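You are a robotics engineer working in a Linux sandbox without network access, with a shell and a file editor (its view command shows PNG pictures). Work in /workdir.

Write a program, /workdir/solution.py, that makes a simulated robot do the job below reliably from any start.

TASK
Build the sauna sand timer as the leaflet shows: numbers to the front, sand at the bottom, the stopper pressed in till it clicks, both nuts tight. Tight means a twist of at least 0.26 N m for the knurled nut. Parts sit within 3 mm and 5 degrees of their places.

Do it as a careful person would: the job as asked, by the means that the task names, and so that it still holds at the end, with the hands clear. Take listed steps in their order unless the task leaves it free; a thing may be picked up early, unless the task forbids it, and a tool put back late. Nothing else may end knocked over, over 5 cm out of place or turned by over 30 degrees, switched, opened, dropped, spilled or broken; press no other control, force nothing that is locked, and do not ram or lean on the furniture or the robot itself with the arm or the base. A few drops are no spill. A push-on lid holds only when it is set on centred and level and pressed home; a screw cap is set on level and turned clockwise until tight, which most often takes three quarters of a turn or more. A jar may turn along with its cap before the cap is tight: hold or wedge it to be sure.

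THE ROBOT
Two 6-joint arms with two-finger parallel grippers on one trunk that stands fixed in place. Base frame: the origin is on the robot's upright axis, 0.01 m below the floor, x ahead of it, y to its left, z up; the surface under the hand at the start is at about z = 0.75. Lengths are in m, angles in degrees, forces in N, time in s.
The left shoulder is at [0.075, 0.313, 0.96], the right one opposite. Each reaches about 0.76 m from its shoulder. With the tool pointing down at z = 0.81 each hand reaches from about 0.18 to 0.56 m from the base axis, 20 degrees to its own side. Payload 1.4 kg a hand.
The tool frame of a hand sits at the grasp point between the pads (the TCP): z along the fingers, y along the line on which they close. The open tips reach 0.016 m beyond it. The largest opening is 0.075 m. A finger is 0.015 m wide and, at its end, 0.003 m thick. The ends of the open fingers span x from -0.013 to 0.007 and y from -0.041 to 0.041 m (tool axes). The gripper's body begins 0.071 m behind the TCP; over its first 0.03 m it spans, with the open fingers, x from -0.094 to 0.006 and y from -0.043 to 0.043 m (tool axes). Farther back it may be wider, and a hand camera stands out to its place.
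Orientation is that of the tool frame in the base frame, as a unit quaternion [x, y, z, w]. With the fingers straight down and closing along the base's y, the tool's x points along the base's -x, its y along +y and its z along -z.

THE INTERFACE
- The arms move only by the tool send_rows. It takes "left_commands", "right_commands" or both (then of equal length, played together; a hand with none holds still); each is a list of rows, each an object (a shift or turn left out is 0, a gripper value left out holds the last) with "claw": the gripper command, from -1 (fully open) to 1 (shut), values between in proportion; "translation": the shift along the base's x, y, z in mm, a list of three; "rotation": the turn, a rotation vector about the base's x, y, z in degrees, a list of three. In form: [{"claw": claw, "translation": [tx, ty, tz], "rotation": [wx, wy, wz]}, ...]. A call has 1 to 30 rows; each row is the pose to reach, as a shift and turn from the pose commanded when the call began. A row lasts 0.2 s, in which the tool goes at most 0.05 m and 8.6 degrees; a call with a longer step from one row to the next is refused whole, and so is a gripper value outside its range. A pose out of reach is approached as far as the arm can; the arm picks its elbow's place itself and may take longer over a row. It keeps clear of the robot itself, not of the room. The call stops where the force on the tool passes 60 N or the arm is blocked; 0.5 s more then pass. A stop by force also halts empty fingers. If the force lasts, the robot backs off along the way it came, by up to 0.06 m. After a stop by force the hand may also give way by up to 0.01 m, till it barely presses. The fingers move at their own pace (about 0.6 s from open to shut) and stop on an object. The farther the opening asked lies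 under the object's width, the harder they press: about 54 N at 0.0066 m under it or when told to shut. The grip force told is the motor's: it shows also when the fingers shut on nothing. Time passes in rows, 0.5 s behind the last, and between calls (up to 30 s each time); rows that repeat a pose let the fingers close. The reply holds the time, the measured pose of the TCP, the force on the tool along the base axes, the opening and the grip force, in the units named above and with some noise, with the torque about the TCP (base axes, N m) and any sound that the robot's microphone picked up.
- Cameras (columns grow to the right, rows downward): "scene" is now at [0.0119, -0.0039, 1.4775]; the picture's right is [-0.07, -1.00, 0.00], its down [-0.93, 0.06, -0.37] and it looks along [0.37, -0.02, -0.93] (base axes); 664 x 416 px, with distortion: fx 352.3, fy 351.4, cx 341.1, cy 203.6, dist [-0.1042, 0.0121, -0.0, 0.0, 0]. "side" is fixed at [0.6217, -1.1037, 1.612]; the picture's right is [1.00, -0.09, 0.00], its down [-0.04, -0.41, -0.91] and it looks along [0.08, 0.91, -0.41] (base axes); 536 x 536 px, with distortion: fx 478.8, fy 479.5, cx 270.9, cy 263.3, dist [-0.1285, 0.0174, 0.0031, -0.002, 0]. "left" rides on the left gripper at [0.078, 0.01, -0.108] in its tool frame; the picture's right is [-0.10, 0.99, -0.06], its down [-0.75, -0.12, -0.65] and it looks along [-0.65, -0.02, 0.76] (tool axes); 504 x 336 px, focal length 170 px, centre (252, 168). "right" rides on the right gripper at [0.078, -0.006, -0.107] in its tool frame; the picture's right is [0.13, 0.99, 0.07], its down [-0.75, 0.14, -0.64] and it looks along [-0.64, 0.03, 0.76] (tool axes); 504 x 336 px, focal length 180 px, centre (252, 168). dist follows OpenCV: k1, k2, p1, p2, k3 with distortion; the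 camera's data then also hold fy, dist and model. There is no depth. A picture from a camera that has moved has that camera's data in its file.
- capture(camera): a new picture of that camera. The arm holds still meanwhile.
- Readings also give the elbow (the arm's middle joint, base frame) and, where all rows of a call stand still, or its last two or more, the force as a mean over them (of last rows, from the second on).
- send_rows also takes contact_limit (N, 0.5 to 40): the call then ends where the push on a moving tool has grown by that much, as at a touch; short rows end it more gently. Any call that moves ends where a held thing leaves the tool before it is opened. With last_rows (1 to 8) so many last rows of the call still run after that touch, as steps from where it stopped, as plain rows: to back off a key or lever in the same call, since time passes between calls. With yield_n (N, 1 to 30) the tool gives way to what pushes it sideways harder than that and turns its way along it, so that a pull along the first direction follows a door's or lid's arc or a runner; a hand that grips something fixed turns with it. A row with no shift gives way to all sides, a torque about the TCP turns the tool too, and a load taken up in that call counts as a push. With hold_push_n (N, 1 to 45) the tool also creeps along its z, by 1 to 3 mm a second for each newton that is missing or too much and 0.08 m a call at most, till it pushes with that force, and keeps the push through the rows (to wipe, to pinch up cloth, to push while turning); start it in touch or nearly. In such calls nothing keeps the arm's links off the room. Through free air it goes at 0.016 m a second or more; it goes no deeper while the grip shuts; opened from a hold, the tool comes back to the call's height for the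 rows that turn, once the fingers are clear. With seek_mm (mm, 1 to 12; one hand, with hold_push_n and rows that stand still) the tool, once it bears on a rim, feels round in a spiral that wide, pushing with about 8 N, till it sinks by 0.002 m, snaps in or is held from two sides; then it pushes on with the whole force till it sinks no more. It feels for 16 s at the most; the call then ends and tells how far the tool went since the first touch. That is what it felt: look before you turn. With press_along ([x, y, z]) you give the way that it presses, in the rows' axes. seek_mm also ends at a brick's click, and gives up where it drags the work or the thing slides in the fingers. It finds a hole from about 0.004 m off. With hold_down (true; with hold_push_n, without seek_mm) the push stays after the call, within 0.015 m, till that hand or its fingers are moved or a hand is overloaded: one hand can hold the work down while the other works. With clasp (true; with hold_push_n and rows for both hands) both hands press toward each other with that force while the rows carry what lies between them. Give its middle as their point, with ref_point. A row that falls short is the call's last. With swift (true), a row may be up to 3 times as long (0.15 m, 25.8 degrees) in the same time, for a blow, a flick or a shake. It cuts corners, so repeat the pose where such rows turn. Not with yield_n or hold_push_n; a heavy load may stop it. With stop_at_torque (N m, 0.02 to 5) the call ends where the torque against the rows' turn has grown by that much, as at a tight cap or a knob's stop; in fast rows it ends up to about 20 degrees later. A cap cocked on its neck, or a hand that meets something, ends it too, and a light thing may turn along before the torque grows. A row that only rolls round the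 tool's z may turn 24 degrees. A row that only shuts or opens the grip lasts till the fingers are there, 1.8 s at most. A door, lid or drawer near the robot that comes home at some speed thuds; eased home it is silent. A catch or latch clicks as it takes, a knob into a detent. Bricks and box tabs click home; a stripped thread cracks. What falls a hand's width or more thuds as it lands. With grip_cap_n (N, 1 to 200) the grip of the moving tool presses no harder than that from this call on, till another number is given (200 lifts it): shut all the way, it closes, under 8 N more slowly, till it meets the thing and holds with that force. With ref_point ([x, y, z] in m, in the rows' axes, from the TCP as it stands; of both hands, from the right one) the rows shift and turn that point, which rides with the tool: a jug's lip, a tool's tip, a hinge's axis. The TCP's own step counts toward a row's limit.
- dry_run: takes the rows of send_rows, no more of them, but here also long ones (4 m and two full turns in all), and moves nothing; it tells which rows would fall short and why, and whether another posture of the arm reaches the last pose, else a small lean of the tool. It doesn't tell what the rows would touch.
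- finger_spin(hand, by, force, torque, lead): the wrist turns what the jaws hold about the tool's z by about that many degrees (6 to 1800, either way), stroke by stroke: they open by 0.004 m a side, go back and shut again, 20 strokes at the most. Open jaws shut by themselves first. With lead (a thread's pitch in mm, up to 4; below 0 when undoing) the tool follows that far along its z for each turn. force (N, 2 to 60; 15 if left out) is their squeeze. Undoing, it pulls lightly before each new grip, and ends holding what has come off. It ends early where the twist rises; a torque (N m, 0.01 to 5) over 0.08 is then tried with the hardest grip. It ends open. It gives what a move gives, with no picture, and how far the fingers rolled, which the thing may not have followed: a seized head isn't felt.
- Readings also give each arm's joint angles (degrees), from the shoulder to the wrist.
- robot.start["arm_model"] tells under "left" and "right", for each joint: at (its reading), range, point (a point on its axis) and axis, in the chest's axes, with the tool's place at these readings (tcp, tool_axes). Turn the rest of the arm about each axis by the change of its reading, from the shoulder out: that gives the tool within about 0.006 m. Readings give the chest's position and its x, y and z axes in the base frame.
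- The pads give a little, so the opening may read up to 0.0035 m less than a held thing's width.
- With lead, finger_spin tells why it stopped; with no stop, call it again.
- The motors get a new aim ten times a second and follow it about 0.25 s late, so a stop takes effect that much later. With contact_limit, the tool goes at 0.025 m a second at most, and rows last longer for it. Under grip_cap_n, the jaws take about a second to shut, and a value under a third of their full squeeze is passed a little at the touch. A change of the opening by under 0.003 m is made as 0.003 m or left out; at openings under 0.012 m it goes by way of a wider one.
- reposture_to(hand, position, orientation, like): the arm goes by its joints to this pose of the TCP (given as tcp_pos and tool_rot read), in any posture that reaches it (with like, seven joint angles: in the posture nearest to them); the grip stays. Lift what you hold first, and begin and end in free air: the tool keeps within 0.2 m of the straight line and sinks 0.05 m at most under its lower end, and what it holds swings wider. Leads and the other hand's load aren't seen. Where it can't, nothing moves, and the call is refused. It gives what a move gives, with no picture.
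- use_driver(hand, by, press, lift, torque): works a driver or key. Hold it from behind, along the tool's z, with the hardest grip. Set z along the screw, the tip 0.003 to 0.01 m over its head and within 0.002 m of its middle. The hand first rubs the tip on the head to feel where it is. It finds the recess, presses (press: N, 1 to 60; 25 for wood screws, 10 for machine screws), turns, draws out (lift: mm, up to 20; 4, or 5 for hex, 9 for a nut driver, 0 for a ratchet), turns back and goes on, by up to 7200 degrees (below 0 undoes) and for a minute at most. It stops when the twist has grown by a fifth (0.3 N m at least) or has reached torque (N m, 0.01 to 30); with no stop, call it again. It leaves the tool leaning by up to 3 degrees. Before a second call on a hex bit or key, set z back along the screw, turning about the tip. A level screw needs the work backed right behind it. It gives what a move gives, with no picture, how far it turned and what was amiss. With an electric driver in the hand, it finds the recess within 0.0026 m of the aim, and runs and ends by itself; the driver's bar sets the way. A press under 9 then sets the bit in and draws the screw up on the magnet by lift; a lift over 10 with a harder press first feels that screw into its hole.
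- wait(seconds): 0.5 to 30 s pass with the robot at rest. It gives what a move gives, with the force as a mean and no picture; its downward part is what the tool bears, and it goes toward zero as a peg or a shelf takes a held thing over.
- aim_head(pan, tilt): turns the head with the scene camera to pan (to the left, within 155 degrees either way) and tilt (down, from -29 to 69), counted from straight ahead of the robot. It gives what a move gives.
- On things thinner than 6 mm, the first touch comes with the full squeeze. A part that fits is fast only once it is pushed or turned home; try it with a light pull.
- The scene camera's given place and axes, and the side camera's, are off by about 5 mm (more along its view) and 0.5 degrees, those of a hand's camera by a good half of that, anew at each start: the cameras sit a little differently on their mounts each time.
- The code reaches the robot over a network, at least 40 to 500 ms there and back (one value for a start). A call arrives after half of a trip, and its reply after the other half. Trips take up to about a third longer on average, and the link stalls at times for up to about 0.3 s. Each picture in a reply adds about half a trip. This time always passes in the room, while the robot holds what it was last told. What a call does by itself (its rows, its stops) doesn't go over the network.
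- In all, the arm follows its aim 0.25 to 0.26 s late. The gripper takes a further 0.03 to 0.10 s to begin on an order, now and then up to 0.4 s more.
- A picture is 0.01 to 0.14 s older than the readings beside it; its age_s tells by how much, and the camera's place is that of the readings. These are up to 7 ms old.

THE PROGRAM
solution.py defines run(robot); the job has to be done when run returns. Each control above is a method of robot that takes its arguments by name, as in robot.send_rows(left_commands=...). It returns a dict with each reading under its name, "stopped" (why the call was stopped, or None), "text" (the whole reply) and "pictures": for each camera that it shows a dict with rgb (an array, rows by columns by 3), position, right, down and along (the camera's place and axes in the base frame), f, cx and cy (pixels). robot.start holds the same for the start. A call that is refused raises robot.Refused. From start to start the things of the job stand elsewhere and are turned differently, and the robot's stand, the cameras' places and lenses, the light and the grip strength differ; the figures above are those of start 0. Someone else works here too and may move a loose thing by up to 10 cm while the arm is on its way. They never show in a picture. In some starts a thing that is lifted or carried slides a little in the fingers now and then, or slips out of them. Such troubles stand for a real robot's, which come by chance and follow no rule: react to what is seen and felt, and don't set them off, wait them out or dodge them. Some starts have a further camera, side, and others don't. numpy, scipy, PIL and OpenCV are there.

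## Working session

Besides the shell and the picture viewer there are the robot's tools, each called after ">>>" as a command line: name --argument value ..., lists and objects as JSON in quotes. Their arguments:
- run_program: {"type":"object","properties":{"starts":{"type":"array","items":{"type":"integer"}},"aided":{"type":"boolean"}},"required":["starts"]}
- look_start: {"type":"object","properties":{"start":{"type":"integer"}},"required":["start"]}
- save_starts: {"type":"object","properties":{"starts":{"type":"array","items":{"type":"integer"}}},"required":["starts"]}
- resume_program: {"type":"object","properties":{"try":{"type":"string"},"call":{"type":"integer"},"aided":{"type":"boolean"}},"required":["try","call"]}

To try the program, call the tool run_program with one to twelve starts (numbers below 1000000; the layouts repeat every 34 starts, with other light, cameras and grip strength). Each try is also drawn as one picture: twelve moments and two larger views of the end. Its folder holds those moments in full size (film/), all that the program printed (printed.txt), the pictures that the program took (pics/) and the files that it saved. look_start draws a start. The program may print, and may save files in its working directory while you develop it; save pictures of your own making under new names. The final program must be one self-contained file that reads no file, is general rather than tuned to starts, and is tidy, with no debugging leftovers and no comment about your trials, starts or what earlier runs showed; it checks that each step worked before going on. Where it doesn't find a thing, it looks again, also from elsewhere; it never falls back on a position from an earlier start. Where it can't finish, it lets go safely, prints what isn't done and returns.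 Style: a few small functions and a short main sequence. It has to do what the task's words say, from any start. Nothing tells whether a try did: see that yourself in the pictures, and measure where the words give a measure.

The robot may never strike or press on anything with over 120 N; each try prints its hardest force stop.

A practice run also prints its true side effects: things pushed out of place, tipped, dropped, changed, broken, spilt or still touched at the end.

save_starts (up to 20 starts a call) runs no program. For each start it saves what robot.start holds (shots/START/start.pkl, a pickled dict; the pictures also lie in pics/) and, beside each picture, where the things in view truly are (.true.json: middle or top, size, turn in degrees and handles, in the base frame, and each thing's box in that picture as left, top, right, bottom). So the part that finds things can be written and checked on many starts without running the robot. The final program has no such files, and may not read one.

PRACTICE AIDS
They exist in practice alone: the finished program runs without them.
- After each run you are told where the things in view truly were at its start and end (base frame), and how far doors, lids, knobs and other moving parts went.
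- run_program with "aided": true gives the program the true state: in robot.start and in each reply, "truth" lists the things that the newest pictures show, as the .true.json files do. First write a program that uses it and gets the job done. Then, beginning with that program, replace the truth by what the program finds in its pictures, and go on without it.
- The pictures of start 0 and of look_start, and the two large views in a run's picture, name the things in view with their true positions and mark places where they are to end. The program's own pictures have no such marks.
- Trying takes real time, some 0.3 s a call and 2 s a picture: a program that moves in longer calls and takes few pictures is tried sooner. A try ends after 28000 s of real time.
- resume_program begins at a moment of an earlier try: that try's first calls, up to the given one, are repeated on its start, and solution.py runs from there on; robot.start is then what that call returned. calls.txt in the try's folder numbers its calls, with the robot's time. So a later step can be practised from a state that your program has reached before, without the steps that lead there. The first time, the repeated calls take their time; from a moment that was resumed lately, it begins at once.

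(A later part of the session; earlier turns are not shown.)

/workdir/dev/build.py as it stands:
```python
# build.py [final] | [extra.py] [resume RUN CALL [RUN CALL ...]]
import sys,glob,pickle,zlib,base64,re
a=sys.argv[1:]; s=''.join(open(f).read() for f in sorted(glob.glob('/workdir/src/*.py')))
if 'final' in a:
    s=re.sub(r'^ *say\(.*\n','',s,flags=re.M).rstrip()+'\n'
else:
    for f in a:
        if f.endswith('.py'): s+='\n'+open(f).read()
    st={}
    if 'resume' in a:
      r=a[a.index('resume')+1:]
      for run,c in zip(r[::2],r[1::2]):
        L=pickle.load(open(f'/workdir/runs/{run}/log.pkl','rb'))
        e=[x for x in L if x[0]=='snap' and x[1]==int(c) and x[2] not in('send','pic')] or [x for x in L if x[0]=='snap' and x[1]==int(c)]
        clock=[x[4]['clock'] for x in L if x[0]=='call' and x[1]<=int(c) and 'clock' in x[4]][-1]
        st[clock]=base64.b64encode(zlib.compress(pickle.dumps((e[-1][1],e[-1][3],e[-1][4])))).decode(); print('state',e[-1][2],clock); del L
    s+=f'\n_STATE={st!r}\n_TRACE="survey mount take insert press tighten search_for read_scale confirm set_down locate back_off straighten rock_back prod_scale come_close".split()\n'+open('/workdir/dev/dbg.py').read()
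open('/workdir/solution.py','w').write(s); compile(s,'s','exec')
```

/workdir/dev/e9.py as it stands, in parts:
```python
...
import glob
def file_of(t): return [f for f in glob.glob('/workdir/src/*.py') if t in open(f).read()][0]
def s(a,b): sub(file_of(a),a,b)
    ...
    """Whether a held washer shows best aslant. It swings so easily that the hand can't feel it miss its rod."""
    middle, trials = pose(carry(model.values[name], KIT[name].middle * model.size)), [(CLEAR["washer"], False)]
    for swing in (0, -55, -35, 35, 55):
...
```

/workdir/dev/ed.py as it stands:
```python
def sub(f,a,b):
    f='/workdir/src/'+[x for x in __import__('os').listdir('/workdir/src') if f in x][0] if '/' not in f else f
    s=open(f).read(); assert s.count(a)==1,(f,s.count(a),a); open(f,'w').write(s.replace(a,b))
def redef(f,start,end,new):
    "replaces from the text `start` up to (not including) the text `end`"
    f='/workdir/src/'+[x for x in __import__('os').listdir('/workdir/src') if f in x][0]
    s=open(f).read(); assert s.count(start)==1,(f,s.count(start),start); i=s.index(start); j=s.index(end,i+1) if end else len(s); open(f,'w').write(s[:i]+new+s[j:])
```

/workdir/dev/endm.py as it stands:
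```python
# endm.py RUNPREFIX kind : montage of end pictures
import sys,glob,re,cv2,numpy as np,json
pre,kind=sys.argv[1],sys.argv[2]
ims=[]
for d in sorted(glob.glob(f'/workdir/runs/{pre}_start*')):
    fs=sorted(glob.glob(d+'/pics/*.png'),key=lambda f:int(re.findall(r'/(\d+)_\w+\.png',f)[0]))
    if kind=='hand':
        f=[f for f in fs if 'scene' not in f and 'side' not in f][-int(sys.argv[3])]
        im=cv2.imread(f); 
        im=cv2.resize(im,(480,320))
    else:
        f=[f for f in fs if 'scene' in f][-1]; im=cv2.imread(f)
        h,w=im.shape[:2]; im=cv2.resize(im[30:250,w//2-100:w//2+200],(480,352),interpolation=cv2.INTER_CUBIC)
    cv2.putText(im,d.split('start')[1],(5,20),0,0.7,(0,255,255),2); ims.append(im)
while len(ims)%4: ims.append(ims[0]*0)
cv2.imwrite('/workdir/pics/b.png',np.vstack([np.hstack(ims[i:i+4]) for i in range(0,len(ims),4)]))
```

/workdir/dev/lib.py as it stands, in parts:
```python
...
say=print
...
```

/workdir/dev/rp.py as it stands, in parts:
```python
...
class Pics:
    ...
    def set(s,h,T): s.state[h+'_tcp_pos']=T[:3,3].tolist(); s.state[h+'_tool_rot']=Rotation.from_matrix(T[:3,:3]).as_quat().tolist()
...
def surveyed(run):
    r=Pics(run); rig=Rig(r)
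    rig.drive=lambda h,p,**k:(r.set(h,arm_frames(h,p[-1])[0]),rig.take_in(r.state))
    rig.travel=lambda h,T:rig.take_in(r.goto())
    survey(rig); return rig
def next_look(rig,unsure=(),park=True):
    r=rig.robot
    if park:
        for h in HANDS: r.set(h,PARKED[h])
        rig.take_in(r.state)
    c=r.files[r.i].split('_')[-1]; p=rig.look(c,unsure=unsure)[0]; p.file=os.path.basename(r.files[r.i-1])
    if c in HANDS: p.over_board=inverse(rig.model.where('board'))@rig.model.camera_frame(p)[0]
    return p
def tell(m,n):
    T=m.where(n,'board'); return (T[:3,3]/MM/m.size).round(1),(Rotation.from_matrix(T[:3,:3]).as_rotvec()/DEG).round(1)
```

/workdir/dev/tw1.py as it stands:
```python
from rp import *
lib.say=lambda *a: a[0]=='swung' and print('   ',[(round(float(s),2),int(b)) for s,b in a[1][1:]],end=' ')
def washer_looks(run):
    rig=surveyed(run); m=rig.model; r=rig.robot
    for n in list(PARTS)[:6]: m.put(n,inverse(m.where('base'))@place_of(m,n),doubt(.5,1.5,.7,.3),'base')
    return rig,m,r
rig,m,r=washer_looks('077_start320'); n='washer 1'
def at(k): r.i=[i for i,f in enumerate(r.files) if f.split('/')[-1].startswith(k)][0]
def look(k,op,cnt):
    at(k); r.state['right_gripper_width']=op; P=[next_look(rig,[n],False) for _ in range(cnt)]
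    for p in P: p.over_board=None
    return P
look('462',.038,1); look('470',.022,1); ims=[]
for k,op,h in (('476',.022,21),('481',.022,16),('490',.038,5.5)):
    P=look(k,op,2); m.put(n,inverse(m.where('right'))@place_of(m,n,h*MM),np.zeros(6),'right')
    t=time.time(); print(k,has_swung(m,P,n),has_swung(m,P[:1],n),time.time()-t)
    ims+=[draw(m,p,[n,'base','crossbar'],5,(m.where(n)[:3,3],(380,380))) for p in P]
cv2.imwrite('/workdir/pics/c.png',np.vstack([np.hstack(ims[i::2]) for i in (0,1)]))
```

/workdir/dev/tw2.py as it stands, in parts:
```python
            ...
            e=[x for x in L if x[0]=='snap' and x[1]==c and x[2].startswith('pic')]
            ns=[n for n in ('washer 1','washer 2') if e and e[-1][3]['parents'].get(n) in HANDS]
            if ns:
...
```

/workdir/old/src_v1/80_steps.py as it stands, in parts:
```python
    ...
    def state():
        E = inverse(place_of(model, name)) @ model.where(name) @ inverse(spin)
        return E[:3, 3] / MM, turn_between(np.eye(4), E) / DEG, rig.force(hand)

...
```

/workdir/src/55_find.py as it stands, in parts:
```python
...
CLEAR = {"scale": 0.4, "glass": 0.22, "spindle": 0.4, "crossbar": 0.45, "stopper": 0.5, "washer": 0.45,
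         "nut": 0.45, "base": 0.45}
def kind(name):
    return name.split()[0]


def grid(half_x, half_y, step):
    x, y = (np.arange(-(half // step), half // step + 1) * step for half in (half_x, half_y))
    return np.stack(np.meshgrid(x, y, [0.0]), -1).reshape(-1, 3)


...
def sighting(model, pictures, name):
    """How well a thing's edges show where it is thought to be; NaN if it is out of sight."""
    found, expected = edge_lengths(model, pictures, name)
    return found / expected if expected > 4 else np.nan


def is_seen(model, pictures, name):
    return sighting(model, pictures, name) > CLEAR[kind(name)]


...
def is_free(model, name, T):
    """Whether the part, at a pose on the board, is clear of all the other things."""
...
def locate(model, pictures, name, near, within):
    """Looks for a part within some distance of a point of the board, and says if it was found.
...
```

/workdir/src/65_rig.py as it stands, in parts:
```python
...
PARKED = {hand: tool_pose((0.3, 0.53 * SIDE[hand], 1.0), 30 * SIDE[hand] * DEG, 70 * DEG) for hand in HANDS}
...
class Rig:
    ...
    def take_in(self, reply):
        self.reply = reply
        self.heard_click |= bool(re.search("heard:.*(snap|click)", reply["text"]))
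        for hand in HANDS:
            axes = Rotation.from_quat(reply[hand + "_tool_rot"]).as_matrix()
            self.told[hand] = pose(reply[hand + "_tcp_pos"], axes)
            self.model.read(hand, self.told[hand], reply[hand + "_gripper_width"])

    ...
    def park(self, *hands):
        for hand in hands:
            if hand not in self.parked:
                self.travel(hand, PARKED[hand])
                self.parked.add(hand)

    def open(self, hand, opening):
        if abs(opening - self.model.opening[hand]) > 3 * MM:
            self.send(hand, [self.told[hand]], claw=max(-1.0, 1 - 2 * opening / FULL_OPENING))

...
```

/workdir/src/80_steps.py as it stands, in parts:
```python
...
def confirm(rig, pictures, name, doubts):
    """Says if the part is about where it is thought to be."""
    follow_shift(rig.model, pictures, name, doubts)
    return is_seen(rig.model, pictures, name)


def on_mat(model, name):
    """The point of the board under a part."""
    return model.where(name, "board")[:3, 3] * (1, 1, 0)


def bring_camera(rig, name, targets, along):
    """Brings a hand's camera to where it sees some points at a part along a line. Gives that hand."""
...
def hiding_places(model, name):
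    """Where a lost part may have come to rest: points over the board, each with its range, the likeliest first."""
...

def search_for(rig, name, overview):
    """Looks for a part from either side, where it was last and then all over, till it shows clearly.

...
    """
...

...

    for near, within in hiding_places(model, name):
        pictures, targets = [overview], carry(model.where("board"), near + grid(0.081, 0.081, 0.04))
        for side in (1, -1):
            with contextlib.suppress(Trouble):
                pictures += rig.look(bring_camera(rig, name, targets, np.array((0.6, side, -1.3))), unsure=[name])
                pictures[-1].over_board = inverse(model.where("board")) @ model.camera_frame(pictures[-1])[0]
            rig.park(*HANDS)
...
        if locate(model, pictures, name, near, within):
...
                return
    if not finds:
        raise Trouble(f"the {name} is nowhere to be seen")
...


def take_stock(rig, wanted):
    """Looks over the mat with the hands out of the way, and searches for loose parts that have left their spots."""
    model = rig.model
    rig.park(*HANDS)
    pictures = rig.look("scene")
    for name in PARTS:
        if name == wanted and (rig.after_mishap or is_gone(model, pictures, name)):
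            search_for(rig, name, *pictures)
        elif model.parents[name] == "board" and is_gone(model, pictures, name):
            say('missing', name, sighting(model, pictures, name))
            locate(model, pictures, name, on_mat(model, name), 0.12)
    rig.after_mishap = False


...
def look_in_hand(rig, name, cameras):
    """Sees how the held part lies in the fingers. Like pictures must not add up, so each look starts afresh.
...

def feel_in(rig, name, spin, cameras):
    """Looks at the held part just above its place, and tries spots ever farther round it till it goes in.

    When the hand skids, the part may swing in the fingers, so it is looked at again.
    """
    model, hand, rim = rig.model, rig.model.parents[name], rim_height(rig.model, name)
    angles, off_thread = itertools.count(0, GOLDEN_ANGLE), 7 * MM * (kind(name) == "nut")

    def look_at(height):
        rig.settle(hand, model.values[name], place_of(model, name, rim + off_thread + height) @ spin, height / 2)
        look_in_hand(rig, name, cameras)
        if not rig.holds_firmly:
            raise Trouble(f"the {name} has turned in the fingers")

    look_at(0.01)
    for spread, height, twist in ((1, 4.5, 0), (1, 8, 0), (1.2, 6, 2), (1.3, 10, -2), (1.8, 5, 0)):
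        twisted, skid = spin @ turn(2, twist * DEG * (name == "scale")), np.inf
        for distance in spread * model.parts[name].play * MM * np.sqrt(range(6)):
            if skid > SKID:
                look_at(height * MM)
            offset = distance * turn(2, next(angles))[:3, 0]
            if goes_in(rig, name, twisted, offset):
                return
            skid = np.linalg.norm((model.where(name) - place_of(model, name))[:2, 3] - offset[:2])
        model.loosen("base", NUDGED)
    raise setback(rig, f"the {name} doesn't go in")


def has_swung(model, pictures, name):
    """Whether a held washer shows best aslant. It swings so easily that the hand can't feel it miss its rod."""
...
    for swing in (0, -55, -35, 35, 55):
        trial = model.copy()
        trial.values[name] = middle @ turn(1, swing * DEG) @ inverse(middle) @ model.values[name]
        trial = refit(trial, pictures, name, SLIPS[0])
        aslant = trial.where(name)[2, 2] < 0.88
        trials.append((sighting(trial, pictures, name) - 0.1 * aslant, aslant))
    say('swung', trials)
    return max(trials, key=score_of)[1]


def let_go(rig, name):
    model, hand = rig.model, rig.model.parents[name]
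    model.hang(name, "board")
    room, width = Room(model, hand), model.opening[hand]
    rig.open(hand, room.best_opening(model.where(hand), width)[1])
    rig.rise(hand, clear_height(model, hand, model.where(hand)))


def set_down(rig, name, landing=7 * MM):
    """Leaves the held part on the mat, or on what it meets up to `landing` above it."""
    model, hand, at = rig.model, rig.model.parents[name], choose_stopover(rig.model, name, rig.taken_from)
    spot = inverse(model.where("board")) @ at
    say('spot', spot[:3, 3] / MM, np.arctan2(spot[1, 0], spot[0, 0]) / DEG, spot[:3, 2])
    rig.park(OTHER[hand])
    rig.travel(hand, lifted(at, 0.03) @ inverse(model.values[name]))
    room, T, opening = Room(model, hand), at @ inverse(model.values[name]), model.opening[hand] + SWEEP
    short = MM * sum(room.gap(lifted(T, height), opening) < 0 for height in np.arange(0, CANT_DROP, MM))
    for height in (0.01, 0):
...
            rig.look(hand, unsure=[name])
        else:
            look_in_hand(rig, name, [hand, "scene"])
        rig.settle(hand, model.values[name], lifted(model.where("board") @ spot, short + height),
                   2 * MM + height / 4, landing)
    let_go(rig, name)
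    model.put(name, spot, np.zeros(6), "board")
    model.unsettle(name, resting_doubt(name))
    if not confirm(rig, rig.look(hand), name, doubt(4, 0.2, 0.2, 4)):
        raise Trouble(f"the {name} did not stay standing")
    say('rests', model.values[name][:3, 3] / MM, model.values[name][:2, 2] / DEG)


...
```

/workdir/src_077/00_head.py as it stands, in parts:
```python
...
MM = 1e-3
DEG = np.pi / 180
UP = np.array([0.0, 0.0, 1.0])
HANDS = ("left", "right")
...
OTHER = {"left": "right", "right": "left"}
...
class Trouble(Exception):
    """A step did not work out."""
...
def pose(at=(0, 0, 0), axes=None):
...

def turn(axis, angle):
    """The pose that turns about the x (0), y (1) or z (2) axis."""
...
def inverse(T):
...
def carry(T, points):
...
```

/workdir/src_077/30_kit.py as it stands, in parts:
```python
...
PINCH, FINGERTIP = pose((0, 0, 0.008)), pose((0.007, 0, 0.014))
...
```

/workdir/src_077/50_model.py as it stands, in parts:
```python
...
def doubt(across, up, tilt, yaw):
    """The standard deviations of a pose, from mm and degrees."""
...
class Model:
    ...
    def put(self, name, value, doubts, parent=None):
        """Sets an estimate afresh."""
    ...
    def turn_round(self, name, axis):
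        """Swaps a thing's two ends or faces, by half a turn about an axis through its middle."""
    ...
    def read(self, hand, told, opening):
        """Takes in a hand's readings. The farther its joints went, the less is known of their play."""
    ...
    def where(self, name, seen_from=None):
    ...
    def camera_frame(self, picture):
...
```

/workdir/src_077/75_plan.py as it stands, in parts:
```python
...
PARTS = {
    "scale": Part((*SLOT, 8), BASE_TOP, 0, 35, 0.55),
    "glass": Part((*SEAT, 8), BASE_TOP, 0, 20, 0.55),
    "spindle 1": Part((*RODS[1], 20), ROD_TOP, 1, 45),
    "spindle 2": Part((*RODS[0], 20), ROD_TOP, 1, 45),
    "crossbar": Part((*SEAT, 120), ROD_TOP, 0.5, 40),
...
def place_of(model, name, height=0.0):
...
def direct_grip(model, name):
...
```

View /workdir/pics/c.png

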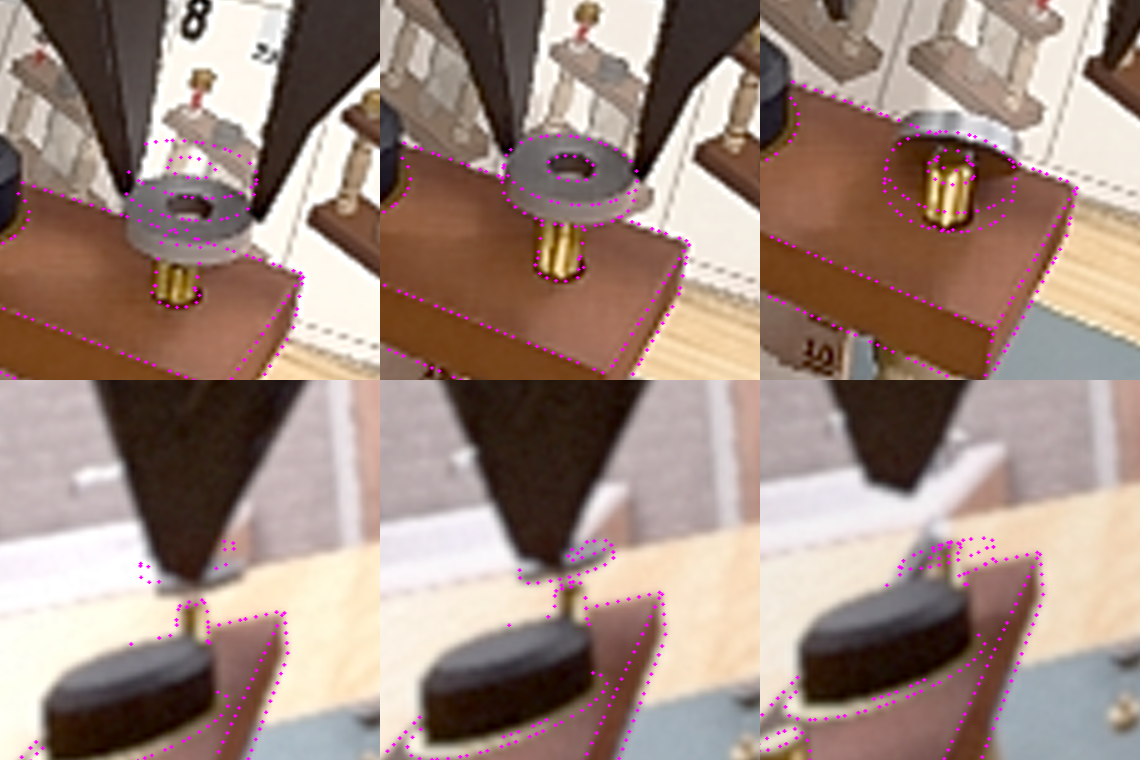

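```bash
cd /workdir/dev; export OMP_NUM_THREADS=1 OPENBLAS_NUM_THREADS=1; grep -c "def has_swung" ../src/80_steps.py; cat > e10.py <<'E'
from ed import *
import glob
def file_of(t): return [f for f in glob.glob('/workdir/src/*.py') if t in open(f).read()][0]
def s(a,b): sub(file_of(a),a,b)
s('[(CLEAR["washer"], False)]','[(0.6 * CLEAR["washer"], False)]')
s('''    feel_in(rig, name, spin, cameras)
    let_go(rig, name)
''','''    feel_in(rig, name, spin, cameras)
    if kind(name) == "washer" and has_swung(model, rig.look(*cameras, unsure=[name]), name):
        rig.holds_firmly = False
        raise Trouble(f"the {name} has swung up on its rod")
    let_go(rig, name)
''')
s('''    for height in (0.01, 0):
        look_in_hand(rig, name, [hand, "scene"])
''','''    for height in (0.01, 0):
        # A washer comes to lie flat however it is held.
        if kind(name) == "washer":
            rig.look(hand, unsure=[name])
        else:
            look_in_hand(rig, name, [hand, "scene"])
''')
redef('steps','def search_for(','def take_stock(','''def search_for(rig, name, overview):
    """Looks for a part from either side, where it was last and then all over, till it shows clearly.

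    If it does so nowhere, the find counts that all the pictures together bear out best.
    """
    model, finds, album = rig.model, [], [overview]

    def support(find):
        model.put(name, find, doubt(2, 2, 2, 2), "board")
        return np.nan_to_num(sighting(model, album, name))

    for near, within in hiding_places(model, name):
        pictures, targets = [overview], carry(model.where("board"), near + grid(0.081, 0.081, 0.04))
        for side in (1, -1):
            with contextlib.suppress(Trouble):
                pictures += rig.look(bring_camera(rig, name, targets, np.array((0.6, side, -1.3))), unsure=[name])
                pictures[-1].over_board = inverse(model.where("board")) @ model.camera_frame(pictures[-1])[0]
            rig.park(*HANDS)
        album += pictures[1:]
        if locate(model, pictures, name, near, within):
            finds.append(model.values[name])
            if sighting(model, pictures, name) > CLEAR[kind(name)] + 0.17 and is_seen(model, album, name):
                return
    if not finds:
        raise Trouble(f"the {name} is nowhere to be seen")
    model.put(name, max(finds, key=support), doubt(2, 2, 2, 2), "board")


''')
E
PYTHONPATH=. python e10.py
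cat > tw3.py <<'E'
from rp import *
lib.say=lambda *a: a[0]=='swung' and print('[%.2f %.2f]'%(max([s for s,b in a[1][1:] if not b],default=0),max([s for s,b in a[1][1:] if b],default=0)),end=' ')
for st in (309,311,313,315,317,318,319):
    rig=surveyed(f'077_start{st}'); m=rig.model; r=rig.robot
    for n in list(PARTS)[:6]: m.put(n,inverse(m.where('base'))@place_of(m,n),doubt(.5,1.5,.7,.3),'base')
    sc=[i for i,f in enumerate(r.files) if f.endswith('scene')]; num=lambda i:int(r.files[i].split('/')[-1].split('_')[0])
    for n,a,b in (('washer 1',sc[-5],sc[-4]),('washer 2',sc[-4],sc[-3])):
        pairs=[i for i in range(a+1,b-1) if num(i+1)==num(i)+1]; print(st,n,end=' ')
        for i in pairs[-2:]:
            h=r.files[i].split('_')[-1]; last=i==pairs[-1]; r.i=i; r.state[h+'_gripper_width']=.038 if last else .022; r.state[OTHER[h]+'_gripper_width']=.04
            P=[next_look(rig,[n],False) for _ in range(2)]
            for p in P: p.over_board=None
            T=place_of(m,n,2*MM) if last else pose((m.where(h)@PINCH)[:3,3]-7*MM*UP)
            m.put(n,inverse(m.where(h))@T,np.zeros(6),h); print(h,has_swung(m,P,n),end=' | ')
        m.put(n,inverse(m.where('base'))@place_of(m,n),doubt(.5,1.5,.7,.3),'base'); print(flush=True)
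E
cat > t312c.py <<'E'
from rp import *
rig=surveyed('077_start312'); m=rig.model
next_look(rig); close=next_look(rig,['scale']); P=[next_look(rig,['scale']) for _ in range(3)]
print(locate(m,P,'scale',on_mat(m,'scale'),.18),tell(m,'scale'),sighting(m,P,'scale'),'close',sighting(m,[close],'scale'),confirm(rig,[close],'scale',doubt(5,.5,2,8)),flush=True)
for at,rv in (((-185.6,249,-12.2),(-5.2,-2.6,-93.6)),((-191.8,215.9,-12.7),(-3.3,1.8,-89.7)),((155.8,185.9,-9.2),(-75.3,66.2,-73.)),((-300,90.5,1),(0,0,0)),((-100,150,1),(0,0,90))):
    print(is_free(m,'scale',pose(np.array(at)*MM*m.size,Rotation.from_rotvec(np.array(rv)*DEG).as_matrix())))
print(is_free(m,'crossbar',pose((.245,.12,.008))@turn(2,1.5)),[is_free(m,n,m.where(n,'board')) for n in PARTS])
for h in HANDS: rig.robot.set(h,PARKED[h])
rig.take_in(rig.robot.state); m.turn_round('scale',2); t=time.time(); g=direct_grip(m,'scale'); print(g[:3],time.time()-t,flush=True)
E
(timeout 100 python tw3.py > o0.txt 2>&1 & (timeout 60 python t312c.py; timeout 30 python tw1.py) > o1.txt 2>&1; wait); cat o0.txt o1.txt
```

```text
1
Traceback (most recent call last):
  File "/workdir/dev/tw3.py", line 4, in <module>
    rig=surveyed(f'077_start{st}'); m=rig.model; r=rig.robot
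  File "/workdir/dev/rp.py", line 23, in surveyed
    r=Pics(run); rig=Rig(r)
  File "/workdir/dev/rp.py", line 8, in __init__
    s.start=start(int(run.split('start')[1])); s.state={k:v for k,v in s.start.items() if k!='pictures'}
            ~~~~~^^^^^^^^^^^^^^^^^^^^^^^^^^^^
  File "/workdir/dev/u.py", line 10, in start
    def start(i): return pickle.load(open(f'/workdir/shots/{i}/start.pkl','rb'))
                                     ~~~~^^^^^^^^^^^^^^^^^^^^^^^^^^^^^^^^^^^^^^
FileNotFoundError: [Errno 2] No such file or directory: '/workdir/shots/309/start.pkl'
True (array([-323.8,   70.8,    0.7]), array([ 0.3, -0.2, -1.6])) 0.5601331737699607 close 0.39173351935572226 True
False
False
False
True
True
True [True, True, True, True, True, True, True, True, True, True]
(np.float64(0.0), 'left', np.float64(0.04625021213452784)) 0.21267294883728027
    [(0.58, 0), (0.32, 1), (0.24, 1), (0.23, 1), (0.3, 1)]     [(0.62, 0), (0.37, 1), (0.32, 1), (0.17, 0), (0.41, 1)] 476 False False 0.4854013919830322
    [(0.53, 0), (0.29, 1), (0.15, 1), (0.16, 1), (0.15, 1)]     [(0.55, 0), (0.32, 1), (0.29, 1), (0.36, 0), (0.23, 1)] 481 False False 0.5104179382324219
    [(0.24, 0), (0.08, 1), (0.16, 1), (0.04, 1), (0.45, 1)]     [(0.34, 0), (0.22, 1), (0.26, 1), (0.42, 1), (0.4, 1)] 490 True True 0.49975085258483887
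```

>>> save_starts --starts '[309,311,313,315,317,318,319]'

```text
shots/309: start.pkl, pics/000_scene.true.json, pics/000_right.true.json, pics/000_left.true.json, pics/000_side.true.json
shots/311: start.pkl, pics/000_scene.true.json, pics/000_right.true.json, pics/000_left.true.json, pics/000_side.true.json
shots/313: start.pkl, pics/000_scene.true.json, pics/000_right.true.json, pics/000_left.true.json, pics/000_side.true.json
shots/315: start.pkl, pics/000_scene.true.json, pics/000_right.true.json, pics/000_left.true.json, pics/000_side.true.json
shots/317: start.pkl, pics/000_scene.true.json, pics/000_right.true.json, pics/000_left.true.json, pics/000_side.true.json
shots/318: start.pkl, pics/000_scene.true.json, pics/000_right.true.json, pics/000_left.true.json, pics/000_side.true.json
shots/319: start.pkl, pics/000_scene.true.json, pics/000_right.true.json, pics/000_left.true.json, pics/000_side.true.json
```

```bash
cd /workdir/dev; export OMP_NUM_THREADS=1 OPENBLAS_NUM_THREADS=1; cat > t312d.py <<'E'
from rp import *
rig=surveyed('077_start312'); m=rig.model; r=rig.robot
next_look(rig); next_look(rig,['scale']); ov=next_look(rig,['scale'])
hp=hiding_places; lib.hiding_places=lambda *a:hp(*a)[:2]
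lib.bring_camera=lambda *a:r.files[r.i].split('_')[-1]; rig.park=lambda *a:None
search_for(rig,'scale',ov); print(tell(m,'scale'),flush=True)
E
(timeout 55 python tw3.py > o0.txt 2>&1 & timeout 55 python t312d.py > o1.txt 2>&1; wait); cat o0.txt o1.txt; python build.py final; cd ..; awk 'length>120' solution.py | wc -l; grep -c "say(" solution.py; python -m pyflakes solution.py 2>&1 | head; diff solution_077.py solution.py
```

```text
309 washer 1 [0.70 0.29] left False | [0.62 0.17] left False | 
309 washer 2 [0.52 0.30] left False | [0.89 0.34] left False | 
311 washer 1 [0.35 0.29] right False | [0.56 0.11] right False | 
311 washer 2 [0.48 0.22] right False | [0.52 0.21] right False | 
313 washer 1 [0.32 0.25] right False | [0.65 0.47] right False | 
313 washer 2 [0.47 0.29] right False | [0.61 0.19] right False | 
315 washer 1 [0.47 0.32] right False | [0.62 0.22] right False | 
315 washer 2 [0.40 0.16] right False | [0.53 0.26] right False | 
317 washer 1 [0.59 0.42] right False | [0.62 0.31] right False | 
317 washer 2 [0.50 0.19] right False | [0.65 0.31] right False | 
318 washer 1 
318 washer 2 
(array([-324.4,   71.1,    0.5]), array([ 0.3, -0.2, -1.7]))
0
0
python3.13: No module named pyflakes
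952a953,954
>     if np.mean(LEAFLET.gaps(points) < 0.015) > 0.25:
>         return False
1792,1793c1794,1803
<     """Looks for a part from either side, where it was last and then all over, till it shows clearly."""
<     model, finds = rig.model, []
---
>     """Looks for a part from either side, where it was last and then all over, till it shows clearly.
> 
>     If it does so nowhere, the find counts that all the pictures together bear out best.
>     """
>     model, finds, album = rig.model, [], [overview]
> 
>     def support(find):
>         model.put(name, find, doubt(2, 2, 2, 2), "board")
>         return np.nan_to_num(sighting(model, album, name))
> 
1800a1811
>         album += pictures[1:]
1802,1803c1813,1814
<             finds.append((sighting(model, pictures, name), model.values[name]))
<             if finds[-1][0] > CLEAR[kind(name)] + 0.17:
---
>             finds.append(model.values[name])
>             if sighting(model, pictures, name) > CLEAR[kind(name)] + 0.17 and is_seen(model, album, name):
1807c1818
<     model.put(name, max(finds, key=score_of)[1], doubt(2, 2, 2, 2), "board")
---
>     model.put(name, max(finds, key=support), doubt(2, 2, 2, 2), "board")
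2040a2052,2063
> def has_swung(model, pictures, name):
>     """Whether a held washer shows best aslant. It swings so easily that the hand can't feel it miss its rod."""
>     middle, trials = pose(carry(model.values[name], KIT[name].middle * model.size)), [(0.6 * CLEAR["washer"], False)]
>     for swing in (0, -55, -35, 35, 55):
>         trial = model.copy()
>         trial.values[name] = middle @ turn(1, swing * DEG) @ inverse(middle) @ model.values[name]
>         trial = refit(trial, pictures, name, SLIPS[0])
>         aslant = trial.where(name)[2, 2] < 0.88
>         trials.append((sighting(trial, pictures, name) - 0.1 * aslant, aslant))
>     return max(trials, key=score_of)[1]
> 
> 
2058c2081,2085
<         look_in_hand(rig, name, [hand, "scene"])
---
>         # A washer comes to lie flat however it is held.
>         if kind(name) == "washer":
>             rig.look(hand, unsure=[name])
>         else:
>             look_in_hand(rig, name, [hand, "scene"])
2074a2102,2104
>     if kind(name) == "washer" and has_swung(model, rig.look(*cameras, unsure=[name]), name):
>         rig.holds_firmly = False
>         raise Trouble(f"the {name} has swung up on its rod")
```

```bash
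cd /workdir; python -c "import ast;ast.parse(open('solution.py').read());print('ok')"; grep -c has_swung solution.py; cp solution.py solution_078.py; cp -r src src_078
```

```text
ok
2
```

>>> run_program --starts '[321,322,323,324,325,326,327,328,329,330]'

```text
start 321: the program ran to its end; ended at 1600 s after 757 calls; force stops 0; side effects: none; picture: runs/080_start321/film.png
truly, at the start (base frame, m): minute scale middle [0.476, 0.395, 0.8], turned 98.0 degrees; sand glass middle [0.489, 0.292, 0.805], turned -171.0 degrees; spindle middle [0.336, 0.387, 0.795], turned 5.0 degrees; spindle middle [0.339, 0.259, 0.795], turned 177.0 degrees; timer crossbar middle [0.56, -0.116, 0.762], turned 131.0 degrees; timer washer middle [0.459, -0.122, 0.758], turned -82.0 degrees; timer washer middle [0.467, -0.187, 0.758], turned -110.0 degrees; rubber stopper middle [0.427, -0.063, 0.759], turned -12.0 degrees; knurled nut middle [0.396, -0.143, 0.757], turned 31.0 degrees; knurled nut middle [0.405, -0.198, 0.757], turned 126.0 degrees; timer base middle [0.46, 0.107, 0.817], turned -82.0 degrees; sand timer kit board middle [0.429, 0.103, 0.757], turned -82.0 degrees
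truly, at the end (base frame, m): minute scale middle [0.479, 0.11, 0.806], turned -83.0 degrees; sand glass middle [0.456, 0.107, 0.81], turned -155.0 degrees; spindle middle [0.45, 0.16, 0.814], turned -53.0 degrees; spindle middle [0.464, 0.055, 0.814], turned 151.0 degrees; timer crossbar middle [0.457, 0.107, 0.868], turned 97.0 degrees; timer washer middle [0.464, 0.055, 0.877], turned -65.0 degrees; timer washer middle [0.45, 0.159, 0.877], turned -99.0 degrees; rubber stopper middle [0.457, 0.107, 0.878], turned 0.0 degrees; knurled nut middle [0.45, 0.16, 0.887], turned -45.0 degrees; knurled nut middle [0.464, 0.055, 0.887], turned 65.0 degrees
Nut 1 is tight, with a twist of 0.43 N m.
Nut 2 is tight, with a twist of 0.49 N m.
The sand timer is built.

start 322: the program ran to its end; ended at 2223 s after 1012 calls; force stops 0; side effects: none; picture: runs/080_start322/film.png
truly, at the start (base frame, m): minute scale middle [0.579, 0.16, 0.798], turned 77.0 degrees; sand glass middle [0.552, 0.055, 0.803], turned -47.0 degrees; spindle middle [0.458, 0.165, 0.793], turned 65.0 degrees; spindle middle [0.421, 0.11, 0.793], turned 15.0 degrees; timer crossbar middle [0.452, -0.375, 0.758], turned 50.0 degrees; timer washer middle [0.368, -0.338, 0.754], turned 63.0 degrees; timer washer middle [0.351, -0.406, 0.754], turned 85.0 degrees; rubber stopper middle [0.33, -0.218, 0.755], turned -19.0 degrees; knurled nut middle [0.265, -0.314, 0.752], turned -122.0 degrees; knurled nut middle [0.325, -0.35, 0.752], turned -100.0 degrees; timer base middle [0.454, -0.115, 0.816], turned -103.0 degrees; sand timer kit board middle [0.422, -0.108, 0.752], turned -103.0 degrees
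truly, at the end (base frame, m): minute scale middle [0.474, -0.119, 0.804], turned -104.0 degrees; sand glass middle [0.45, -0.114, 0.809], turned -28.0 degrees; spindle middle [0.465, -0.06, 0.813], turned 36.0 degrees; spindle middle [0.438, -0.168, 0.813], turned -19.0 degrees; timer crossbar middle [0.452, -0.114, 0.869], turned 76.0 degrees; timer washer middle [0.438, -0.169, 0.878], turned 104.0 degrees; timer washer middle [0.465, -0.06, 0.878], turned 140.0 degrees; rubber stopper middle [0.452, -0.114, 0.88], turned -23.0 degrees; knurled nut middle [0.438, -0.168, 0.889], turned -63.0 degrees; knurled nut middle [0.464, -0.06, 0.889], turned -157.0 degrees
Nut 1 is tight, with a twist of 0.58 N m.
Nut 2: the nut 2 is no longer there.
Nut 2 is tight, with a twist of 0.70 N m.
The sand timer is built.

start 323: the program ran to its end; ended at 2194 s after 1093 calls; force stops 0; side effects: none; picture: runs/080_start323/film.png
truly, at the start (base frame, m): minute scale middle [0.654, 0.212, 0.794], turned 76.0 degrees; sand glass middle [0.628, 0.113, 0.799], turned 76.0 degrees; spindle middle [0.524, 0.252, 0.79], turned -174.0 degrees; spindle middle [0.487, 0.151, 0.79], turned -74.0 degrees; timer crossbar middle [0.539, -0.271, 0.757], turned 109.0 degrees; timer washer middle [0.45, -0.255, 0.753], turned -97.0 degrees; timer washer middle [0.434, -0.317, 0.753], turned 82.0 degrees; rubber stopper middle [0.422, -0.123, 0.754], turned 171.0 degrees; knurled nut middle [0.396, -0.234, 0.751], turned 96.0 degrees; knurled nut middle [0.338, -0.281, 0.751], turned 10.0 degrees; timer base middle [0.534, -0.046, 0.811], turned -104.0 degrees; sand timer kit board middle [0.504, -0.038, 0.752], turned -104.0 degrees
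truly, at the end (base frame, m): minute scale middle [0.552, -0.05, 0.8], turned -104.0 degrees; sand glass middle [0.531, -0.045, 0.804], turned 80.0 degrees; spindle middle [0.545, 0.006, 0.808], turned 159.0 degrees; spindle middle [0.518, -0.095, 0.808], turned -108.0 degrees; timer crossbar middle [0.532, -0.044, 0.861], turned 75.0 degrees; timer washer middle [0.518, -0.095, 0.87], turned -29.0 degrees; timer washer middle [0.544, 0.006, 0.87], turned 118.0 degrees; rubber stopper middle [0.532, -0.044, 0.871], turned 175.0 degrees; knurled nut middle [0.518, -0.095, 0.88], turned 102.0 degrees; knurled nut middle [0.544, 0.006, 0.88], turned 84.0 degrees
Washer 1: the washer 1 has swung up on its rod.
Nut 1 is tight, with a twist of 0.40 N m.
Nut 2 is tight, with a twist of 0.28 N m.
The sand timer is built.

start 324: the program ran to its end; ended at 1846 s after 895 calls; force stops 0; side effects: none; picture: runs/080_start324/film.png
truly, at the start (base frame, m): minute scale middle [0.558, 0.274, 0.803], turned 89.0 degrees; sand glass middle [0.535, 0.189, 0.81], turned -129.0 degrees; spindle middle [0.402, 0.316, 0.8], turned 43.0 degrees; spindle middle [0.383, 0.198, 0.8], turned 46.0 degrees; timer crossbar middle [0.526, -0.243, 0.767], turned 105.0 degrees; timer washer middle [0.433, -0.212, 0.763], turned 104.0 degrees; timer washer middle [0.431, -0.278, 0.763], turned 83.0 degrees; rubber stopper middle [0.386, -0.069, 0.764], turned 158.0 degrees; knurled nut middle [0.367, -0.188, 0.762], turned 0.0 degrees; knurled nut middle [0.331, -0.283, 0.762], turned -178.0 degrees; sand timer kit board middle [0.443, 0.013, 0.762], turned -92.0 degrees; timer base middle [0.474, 0.012, 0.822], turned -92.0 degrees
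truly, at the end (base frame, m): minute scale middle [0.493, 0.011, 0.811], turned -93.0 degrees; sand glass middle [0.471, 0.013, 0.815], turned -116.0 degrees; spindle middle [0.474, 0.065, 0.819], turned -4.0 degrees; spindle middle [0.469, -0.041, 0.819], turned 32.0 degrees; timer crossbar middle [0.471, 0.012, 0.873], turned -93.0 degrees; timer washer middle [0.468, -0.04, 0.882], turned 119.0 degrees; timer washer middle [0.474, 0.065, 0.882], turned 135.0 degrees; rubber stopper middle [0.471, 0.012, 0.883], turned -151.0 degrees; knurled nut middle [0.473, 0.065, 0.892], turned 169.0 degrees; knurled nut middle [0.469, -0.041, 0.892], turned -6.0 degrees
Nut 1 is tight, with a twist of 0.40 N m.
Nut 2 is tight, with a twist of 0.41 N m.
The sand timer is built.

start 325: the program ran to its end; ended at 1935 s after 903 calls; force stops 0; side effects: none; picture: runs/080_start325/film.png
truly, at the start (base frame, m): minute scale middle [0.565, 0.389, 0.798], turned 88.0 degrees; sand glass middle [0.545, 0.298, 0.805], turned 86.0 degrees; spindle middle [0.426, 0.394, 0.795], turned -68.0 degrees; spindle middle [0.393, 0.276, 0.795], turned -39.0 degrees; timer crossbar middle [0.557, -0.135, 0.761], turned 93.0 degrees; timer washer middle [0.451, -0.123, 0.756], turned -113.0 degrees; timer washer middle [0.451, -0.192, 0.756], turned -77.0 degrees; rubber stopper middle [0.431, -0.02, 0.758], turned 18.0 degrees; knurled nut middle [0.37, -0.113, 0.755], turned -7.0 degrees; knurled nut middle [0.359, -0.192, 0.755], turned -38.0 degrees; sand timer kit board middle [0.454, 0.112, 0.755], turned -91.0 degrees; timer base middle [0.487, 0.112, 0.818], turned -91.0 degrees
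truly, at the end (base frame, m): minute scale middle [0.505, 0.112, 0.806], turned -91.0 degrees; sand glass middle [0.483, 0.112, 0.811], turned 69.0 degrees; spindle middle [0.484, 0.167, 0.815], turned -100.0 degrees; spindle middle [0.483, 0.057, 0.815], turned -68.0 degrees; timer crossbar middle [0.483, 0.111, 0.871], turned 89.0 degrees; timer washer middle [0.482, 0.057, 0.88], turned -102.0 degrees; timer washer middle [0.484, 0.167, 0.88], turned -60.0 degrees; rubber stopper middle [0.483, 0.111, 0.882], turned 32.0 degrees; knurled nut middle [0.485, 0.167, 0.891], turned 151.0 degrees; knurled nut middle [0.482, 0.057, 0.891], turned -151.0 degrees
Washer 2: the fingers missed the washer 2.
Nut 1 is tight, with a twist of 0.52 N m.
Nut 2 is tight, with a twist of 0.70 N m.
The sand timer is built.

start 326: the program ran to its end; ended at 1988 s after 811 calls; force stops 0; side effects: none; picture: runs/080_start326/film.png
truly, at the start (base frame, m): minute scale middle [0.521, 0.353, 0.809], turned 88.0 degrees; sand glass middle [0.517, 0.245, 0.813], turned 139.0 degrees; spindle middle [0.37, 0.34, 0.804], turned -134.0 degrees; spindle middle [0.367, 0.225, 0.804], turned -123.0 degrees; timer crossbar middle [0.507, -0.206, 0.769], turned -60.0 degrees; timer washer middle [0.418, -0.177, 0.764], turned 97.0 degrees; timer washer middle [0.415, -0.246, 0.764], turned 103.0 degrees; rubber stopper middle [0.407, -0.052, 0.766], turned 106.0 degrees; knurled nut middle [0.362, -0.17, 0.763], turned -152.0 degrees; knurled nut middle [0.337, -0.22, 0.763], turned 33.0 degrees
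truly, at the end (base frame, m): minute scale middle [0.476, 0.057, 0.814], turned -92.0 degrees; sand glass middle [0.454, 0.058, 0.819], turned 137.0 degrees; spindle middle [0.455, 0.114, 0.823], turned -167.0 degrees; spindle middle [0.452, 0.003, 0.823], turned -143.0 degrees; timer crossbar middle [0.454, 0.059, 0.879], turned 88.0 degrees; timer washer middle [0.452, 0.003, 0.888], turned 117.0 degrees; timer washer middle [0.455, 0.114, 0.888], turned 145.0 degrees; rubber stopper middle [0.454, 0.059, 0.89], turned 135.0 degrees; knurled nut middle [0.451, 0.003, 0.9], turned 156.0 degrees; knurled nut middle [0.455, 0.114, 0.9], turned 51.0 degrees
Scale: the left hand is held back.
Scale: the left hand is held back.
Scale: the left hand is held back.
Stopper: the stopper is no longer there.
Nut 1 is tight, with a twist of 0.50 N m.
Nut 2 is tight, with a twist of 0.39 N m.
The sand timer is built.

start 327: the program ran to its end; ended at 2565 s after 1178 calls; force stops 0; side effects: none; picture: runs/080_start327/film.png
truly, at the start (base frame, m): minute scale middle [0.612, 0.297, 0.801], turned 78.0 degrees; sand glass middle [0.589, 0.19, 0.806], turned -37.0 degrees; spindle middle [0.473, 0.338, 0.796], turned -160.0 degrees; spindle middle [0.437, 0.216, 0.796], turned -76.0 degrees; timer crossbar middle [0.494, -0.262, 0.761], turned 89.0 degrees; timer washer middle [0.414, -0.211, 0.756], turned 78.0 degrees; timer washer middle [0.4, -0.28, 0.756], turned -119.0 degrees; rubber stopper middle [0.361, -0.111, 0.757], turned 132.0 degrees; knurled nut middle [0.375, -0.155, 0.755], turned -170.0 degrees; knurled nut middle [0.339, -0.211, 0.755], turned 104.0 degrees; timer base middle [0.495, 0.016, 0.819], turned -102.0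 degrees; sand timer kit board middle [0.463, 0.023, 0.755], turned -102.0 degrees
truly, at the end (base frame, m): minute scale middle [0.514, 0.011, 0.807], turned -102.0 degrees; sand glass middle [0.492, 0.016, 0.812], turned -39.0 degrees; spindle middle [0.504, 0.07, 0.816], turned 176.0 degrees; spindle middle [0.481, -0.039, 0.816], turned -110.0 degrees; timer crossbar middle [0.492, 0.016, 0.872], turned 78.0 degrees; timer washer middle [0.481, -0.038, 0.881], turned 89.0 degrees; timer washer middle [0.503, 0.071, 0.882], turned -88.0 degrees; rubber stopper middle [0.492, 0.016, 0.883], turned 148.0 degrees; knurled nut middle [0.504, 0.071, 0.893], turned 47.0 degrees; knurled nut middle [0.481, -0.039, 0.893], turned -57.0 degrees
Nut 1 is tight, with a twist of 0.48 N m.
Nut 2 is tight, with a twist of 0.47 N m.
The sand timer is built.

start 328: the program ran to its end; ended at 1926 s after 897 calls; force stops 0; side effects: none; picture: runs/080_start328/film.png
truly, at the start (base frame, m): minute scale middle [0.669, 0.215, 0.807], turned 83.0 degrees; sand glass middle [0.656, 0.106, 0.812], turned 65.0 degrees; spindle middle [0.521, 0.244, 0.802], turned 66.0 degrees; spindle middle [0.51, 0.146, 0.802], turned -67.0 degrees; timer crossbar middle [0.595, -0.316, 0.767], turned 59.0 degrees; timer washer middle [0.517, -0.308, 0.762], turned 68.0 degrees; timer washer middle [0.508, -0.38, 0.762], turned -96.0 degrees; rubber stopper middle [0.479, -0.175, 0.764], turned -176.0 degrees; knurled nut middle [0.455, -0.287, 0.761], turned -112.0 degrees; knurled nut middle [0.436, -0.361, 0.761], turned -130.0 degrees; sand timer kit board middle [0.544, -0.072, 0.761], turned -97.0 degrees; timer base middle [0.577, -0.075, 0.825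], turned -97.0 degrees
truly, at the end (base frame, m): minute scale middle [0.598, -0.078, 0.813], turned -97.0 degrees; sand glass middle [0.575, -0.075, 0.818], turned 32.0 degrees; spindle middle [0.582, -0.019, 0.822], turned 32.0 degrees; spindle middle [0.567, -0.13, 0.822], turned -90.0 degrees; timer crossbar middle [0.575, -0.075, 0.879], turned 82.0 degrees; timer washer middle [0.568, -0.131, 0.888], turned 97.0 degrees; timer washer middle [0.581, -0.021, 0.888], turned -69.0 degrees; rubber stopper middle [0.575, -0.075, 0.89], turned -177.0 degrees; knurled nut middle [0.581, -0.02, 0.899], turned -33.0 degrees; knurled nut middle [0.567, -0.131, 0.899], turned -79.0 degrees
Nut 1 is tight, with a twist of 0.35 N m.
Nut 2 is tight, with a twist of 0.33 N m.
The sand timer is built.

start 329: the program ran to its end; ended at 2218 s after 1040 calls; force stops 0; side effects: none; picture: runs/080_start329/film.png
truly, at the start (base frame, m): minute scale middle [0.617, 0.128, 0.797], turned 68.0 degrees; sand glass middle [0.619, 0.028, 0.804], turned -35.0 degrees; spindle middle [0.509, 0.133, 0.795], turned 153.0 degrees; spindle middle [0.482, 0.069, 0.795], turned 68.0 degrees; timer crossbar middle [0.556, -0.37, 0.761], turned -146.0 degrees; timer washer middle [0.448, -0.354, 0.757], turned 97.0 degrees; timer washer middle [0.433, -0.419, 0.757], turned -86.0 degrees; rubber stopper middle [0.437, -0.234, 0.758], turned -64.0 degrees; knurled nut middle [0.348, -0.33, 0.756], turned 54.0 degrees; knurled nut middle [0.339, -0.403, 0.756], turned 62.0 degrees; timer base middle [0.528, -0.137, 0.817], turned -102.0 degrees; sand timer kit board middle [0.497, -0.131, 0.756], turned -102.0 degrees
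truly, at the end (base frame, m): minute scale middle [0.546, -0.141, 0.805], turned -103.0 degrees; sand glass middle [0.524, -0.137, 0.81], turned -89.0 degrees; spindle middle [0.537, -0.085, 0.813], turned 134.0 degrees; spindle middle [0.514, -0.188, 0.813], turned 50.0 degrees; timer crossbar middle [0.525, -0.137, 0.868], turned -103.0 degrees; timer washer middle [0.513, -0.188, 0.876], turned -178.0 degrees; timer washer middle [0.536, -0.085, 0.876], turned -27.0 degrees; rubber stopper middle [0.525, -0.137, 0.878], turned -50.0 degrees; knurled nut middle [0.537, -0.084, 0.887], turned 51.0 degrees; knurled nut middle [0.513, -0.188, 0.887], turned 68.0 degrees
Stopper: the left hand fell short.
Washer 1: stopped in row 7 (right hand): the held thing left the tool; the commanded pose is now the measured one.
Nut 1 is tight, with a twist of 0.40 N m.
Nut 2 is tight, with a twist of 0.42 N m.
The sand timer is built.

start 330: the program ran to its end; ended at 1879 s after 900 calls; force stops 0; side effects: none; picture: runs/080_start330/film.png
truly, at the start (base frame, m): minute scale middle [0.519, 0.315, 0.799], turned 90.0 degrees; sand glass middle [0.518, 0.207, 0.804], turned -24.0 degrees; spindle middle [0.389, 0.277, 0.794], turned -160.0 degrees; spindle middle [0.36, 0.218, 0.794], turned -31.0 degrees; timer crossbar middle [0.528, -0.238, 0.758], turned 35.0 degrees; timer washer middle [0.431, -0.217, 0.755], turned 100.0 degrees; timer washer middle [0.432, -0.286, 0.755], turned -97.0 degrees; rubber stopper middle [0.372, -0.134, 0.756], turned -164.0 degrees; knurled nut middle [0.348, -0.203, 0.753], turned 97.0 degrees; knurled nut middle [0.357, -0.262, 0.753], turned -97.0 degrees; sand timer kit board middle [0.431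, 0.019, 0.753], turned -90.0 degrees; timer base middle [0.463, 0.02, 0.817], turned -90.0 degrees
truly, at the end (base frame, m): minute scale middle [0.483, 0.02, 0.805], turned -90.0 degrees; sand glass middle [0.459, 0.02, 0.81], turned -30.0 degrees; spindle middle [0.461, 0.075, 0.813], turned 171.0 degrees; spindle middle [0.461, -0.035, 0.813], turned -63.0 degrees; timer crossbar middle [0.461, 0.021, 0.869], turned 90.0 degrees; timer washer middle [0.461, -0.035, 0.879], turned 120.0 degrees; timer washer middle [0.461, 0.075, 0.879], turned -46.0 degrees; rubber stopper middle [0.461, 0.021, 0.88], turned -126.0 degrees; knurled nut middle [0.46, -0.035, 0.89], turned -89.0 degrees; knurled nut middle [0.46, 0.075, 0.89], turned 102.0 degrees
Stopper: the stopper is no longer there.
Washer 2: the washer 2 is not in its place.
Nut 1 is tight, with a twist of 0.41 N m.
Nut 2 is tight, with a twist of 0.41 N m.
The sand timer is built.
```

```bash
cd /workdir/dev; python endm.py 080 scene; cp ../pics/b.png ../pics/e1.png; python endm.py 080 hand 1; cp ../pics/b.png ../pics/e2.png; for s in 323 330; do ls ../runs/080_start$s/pics/*scene.png | xargs -n1 basename | sort -n | tr '\n' ' '; echo; done; cd ..; cmp solution.py runs/080_start321/solution.py && echo same; grep -n "open(\|pickle\|truth\|^import\|^from" solution.py | grep -v "rig.open"
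```

```text
000_scene.png 005_scene.png 025_scene.png 035_scene.png 103_scene.png 107_scene.png 117_scene.png 335_scene.png 376_scene.png 426_scene.png 504_scene.png 549_scene.png 600_scene.png 649_scene.png 703_scene.png 745_scene.png 935_scene.png 1154_scene.png 
000_scene.png 005_scene.png 025_scene.png 170_scene.png 215_scene.png 271_scene.png 325_scene.png 381_scene.png 392_scene.png 454_scene.png 493_scene.png 540_scene.png 552_scene.png 754_scene.png 960_scene.png 
same
7:import contextlib
8:import copy
9:import itertools
10:import re
11:from collections import namedtuple
12:from functools import cached_property
13:from operator import itemgetter
15:import cv2
16:import numpy as np
17:from scipy.spatial import ConvexHull, KDTree
18:from scipy.spatial.transform import Rotation
1339:    def open(self, hand, opening):
```

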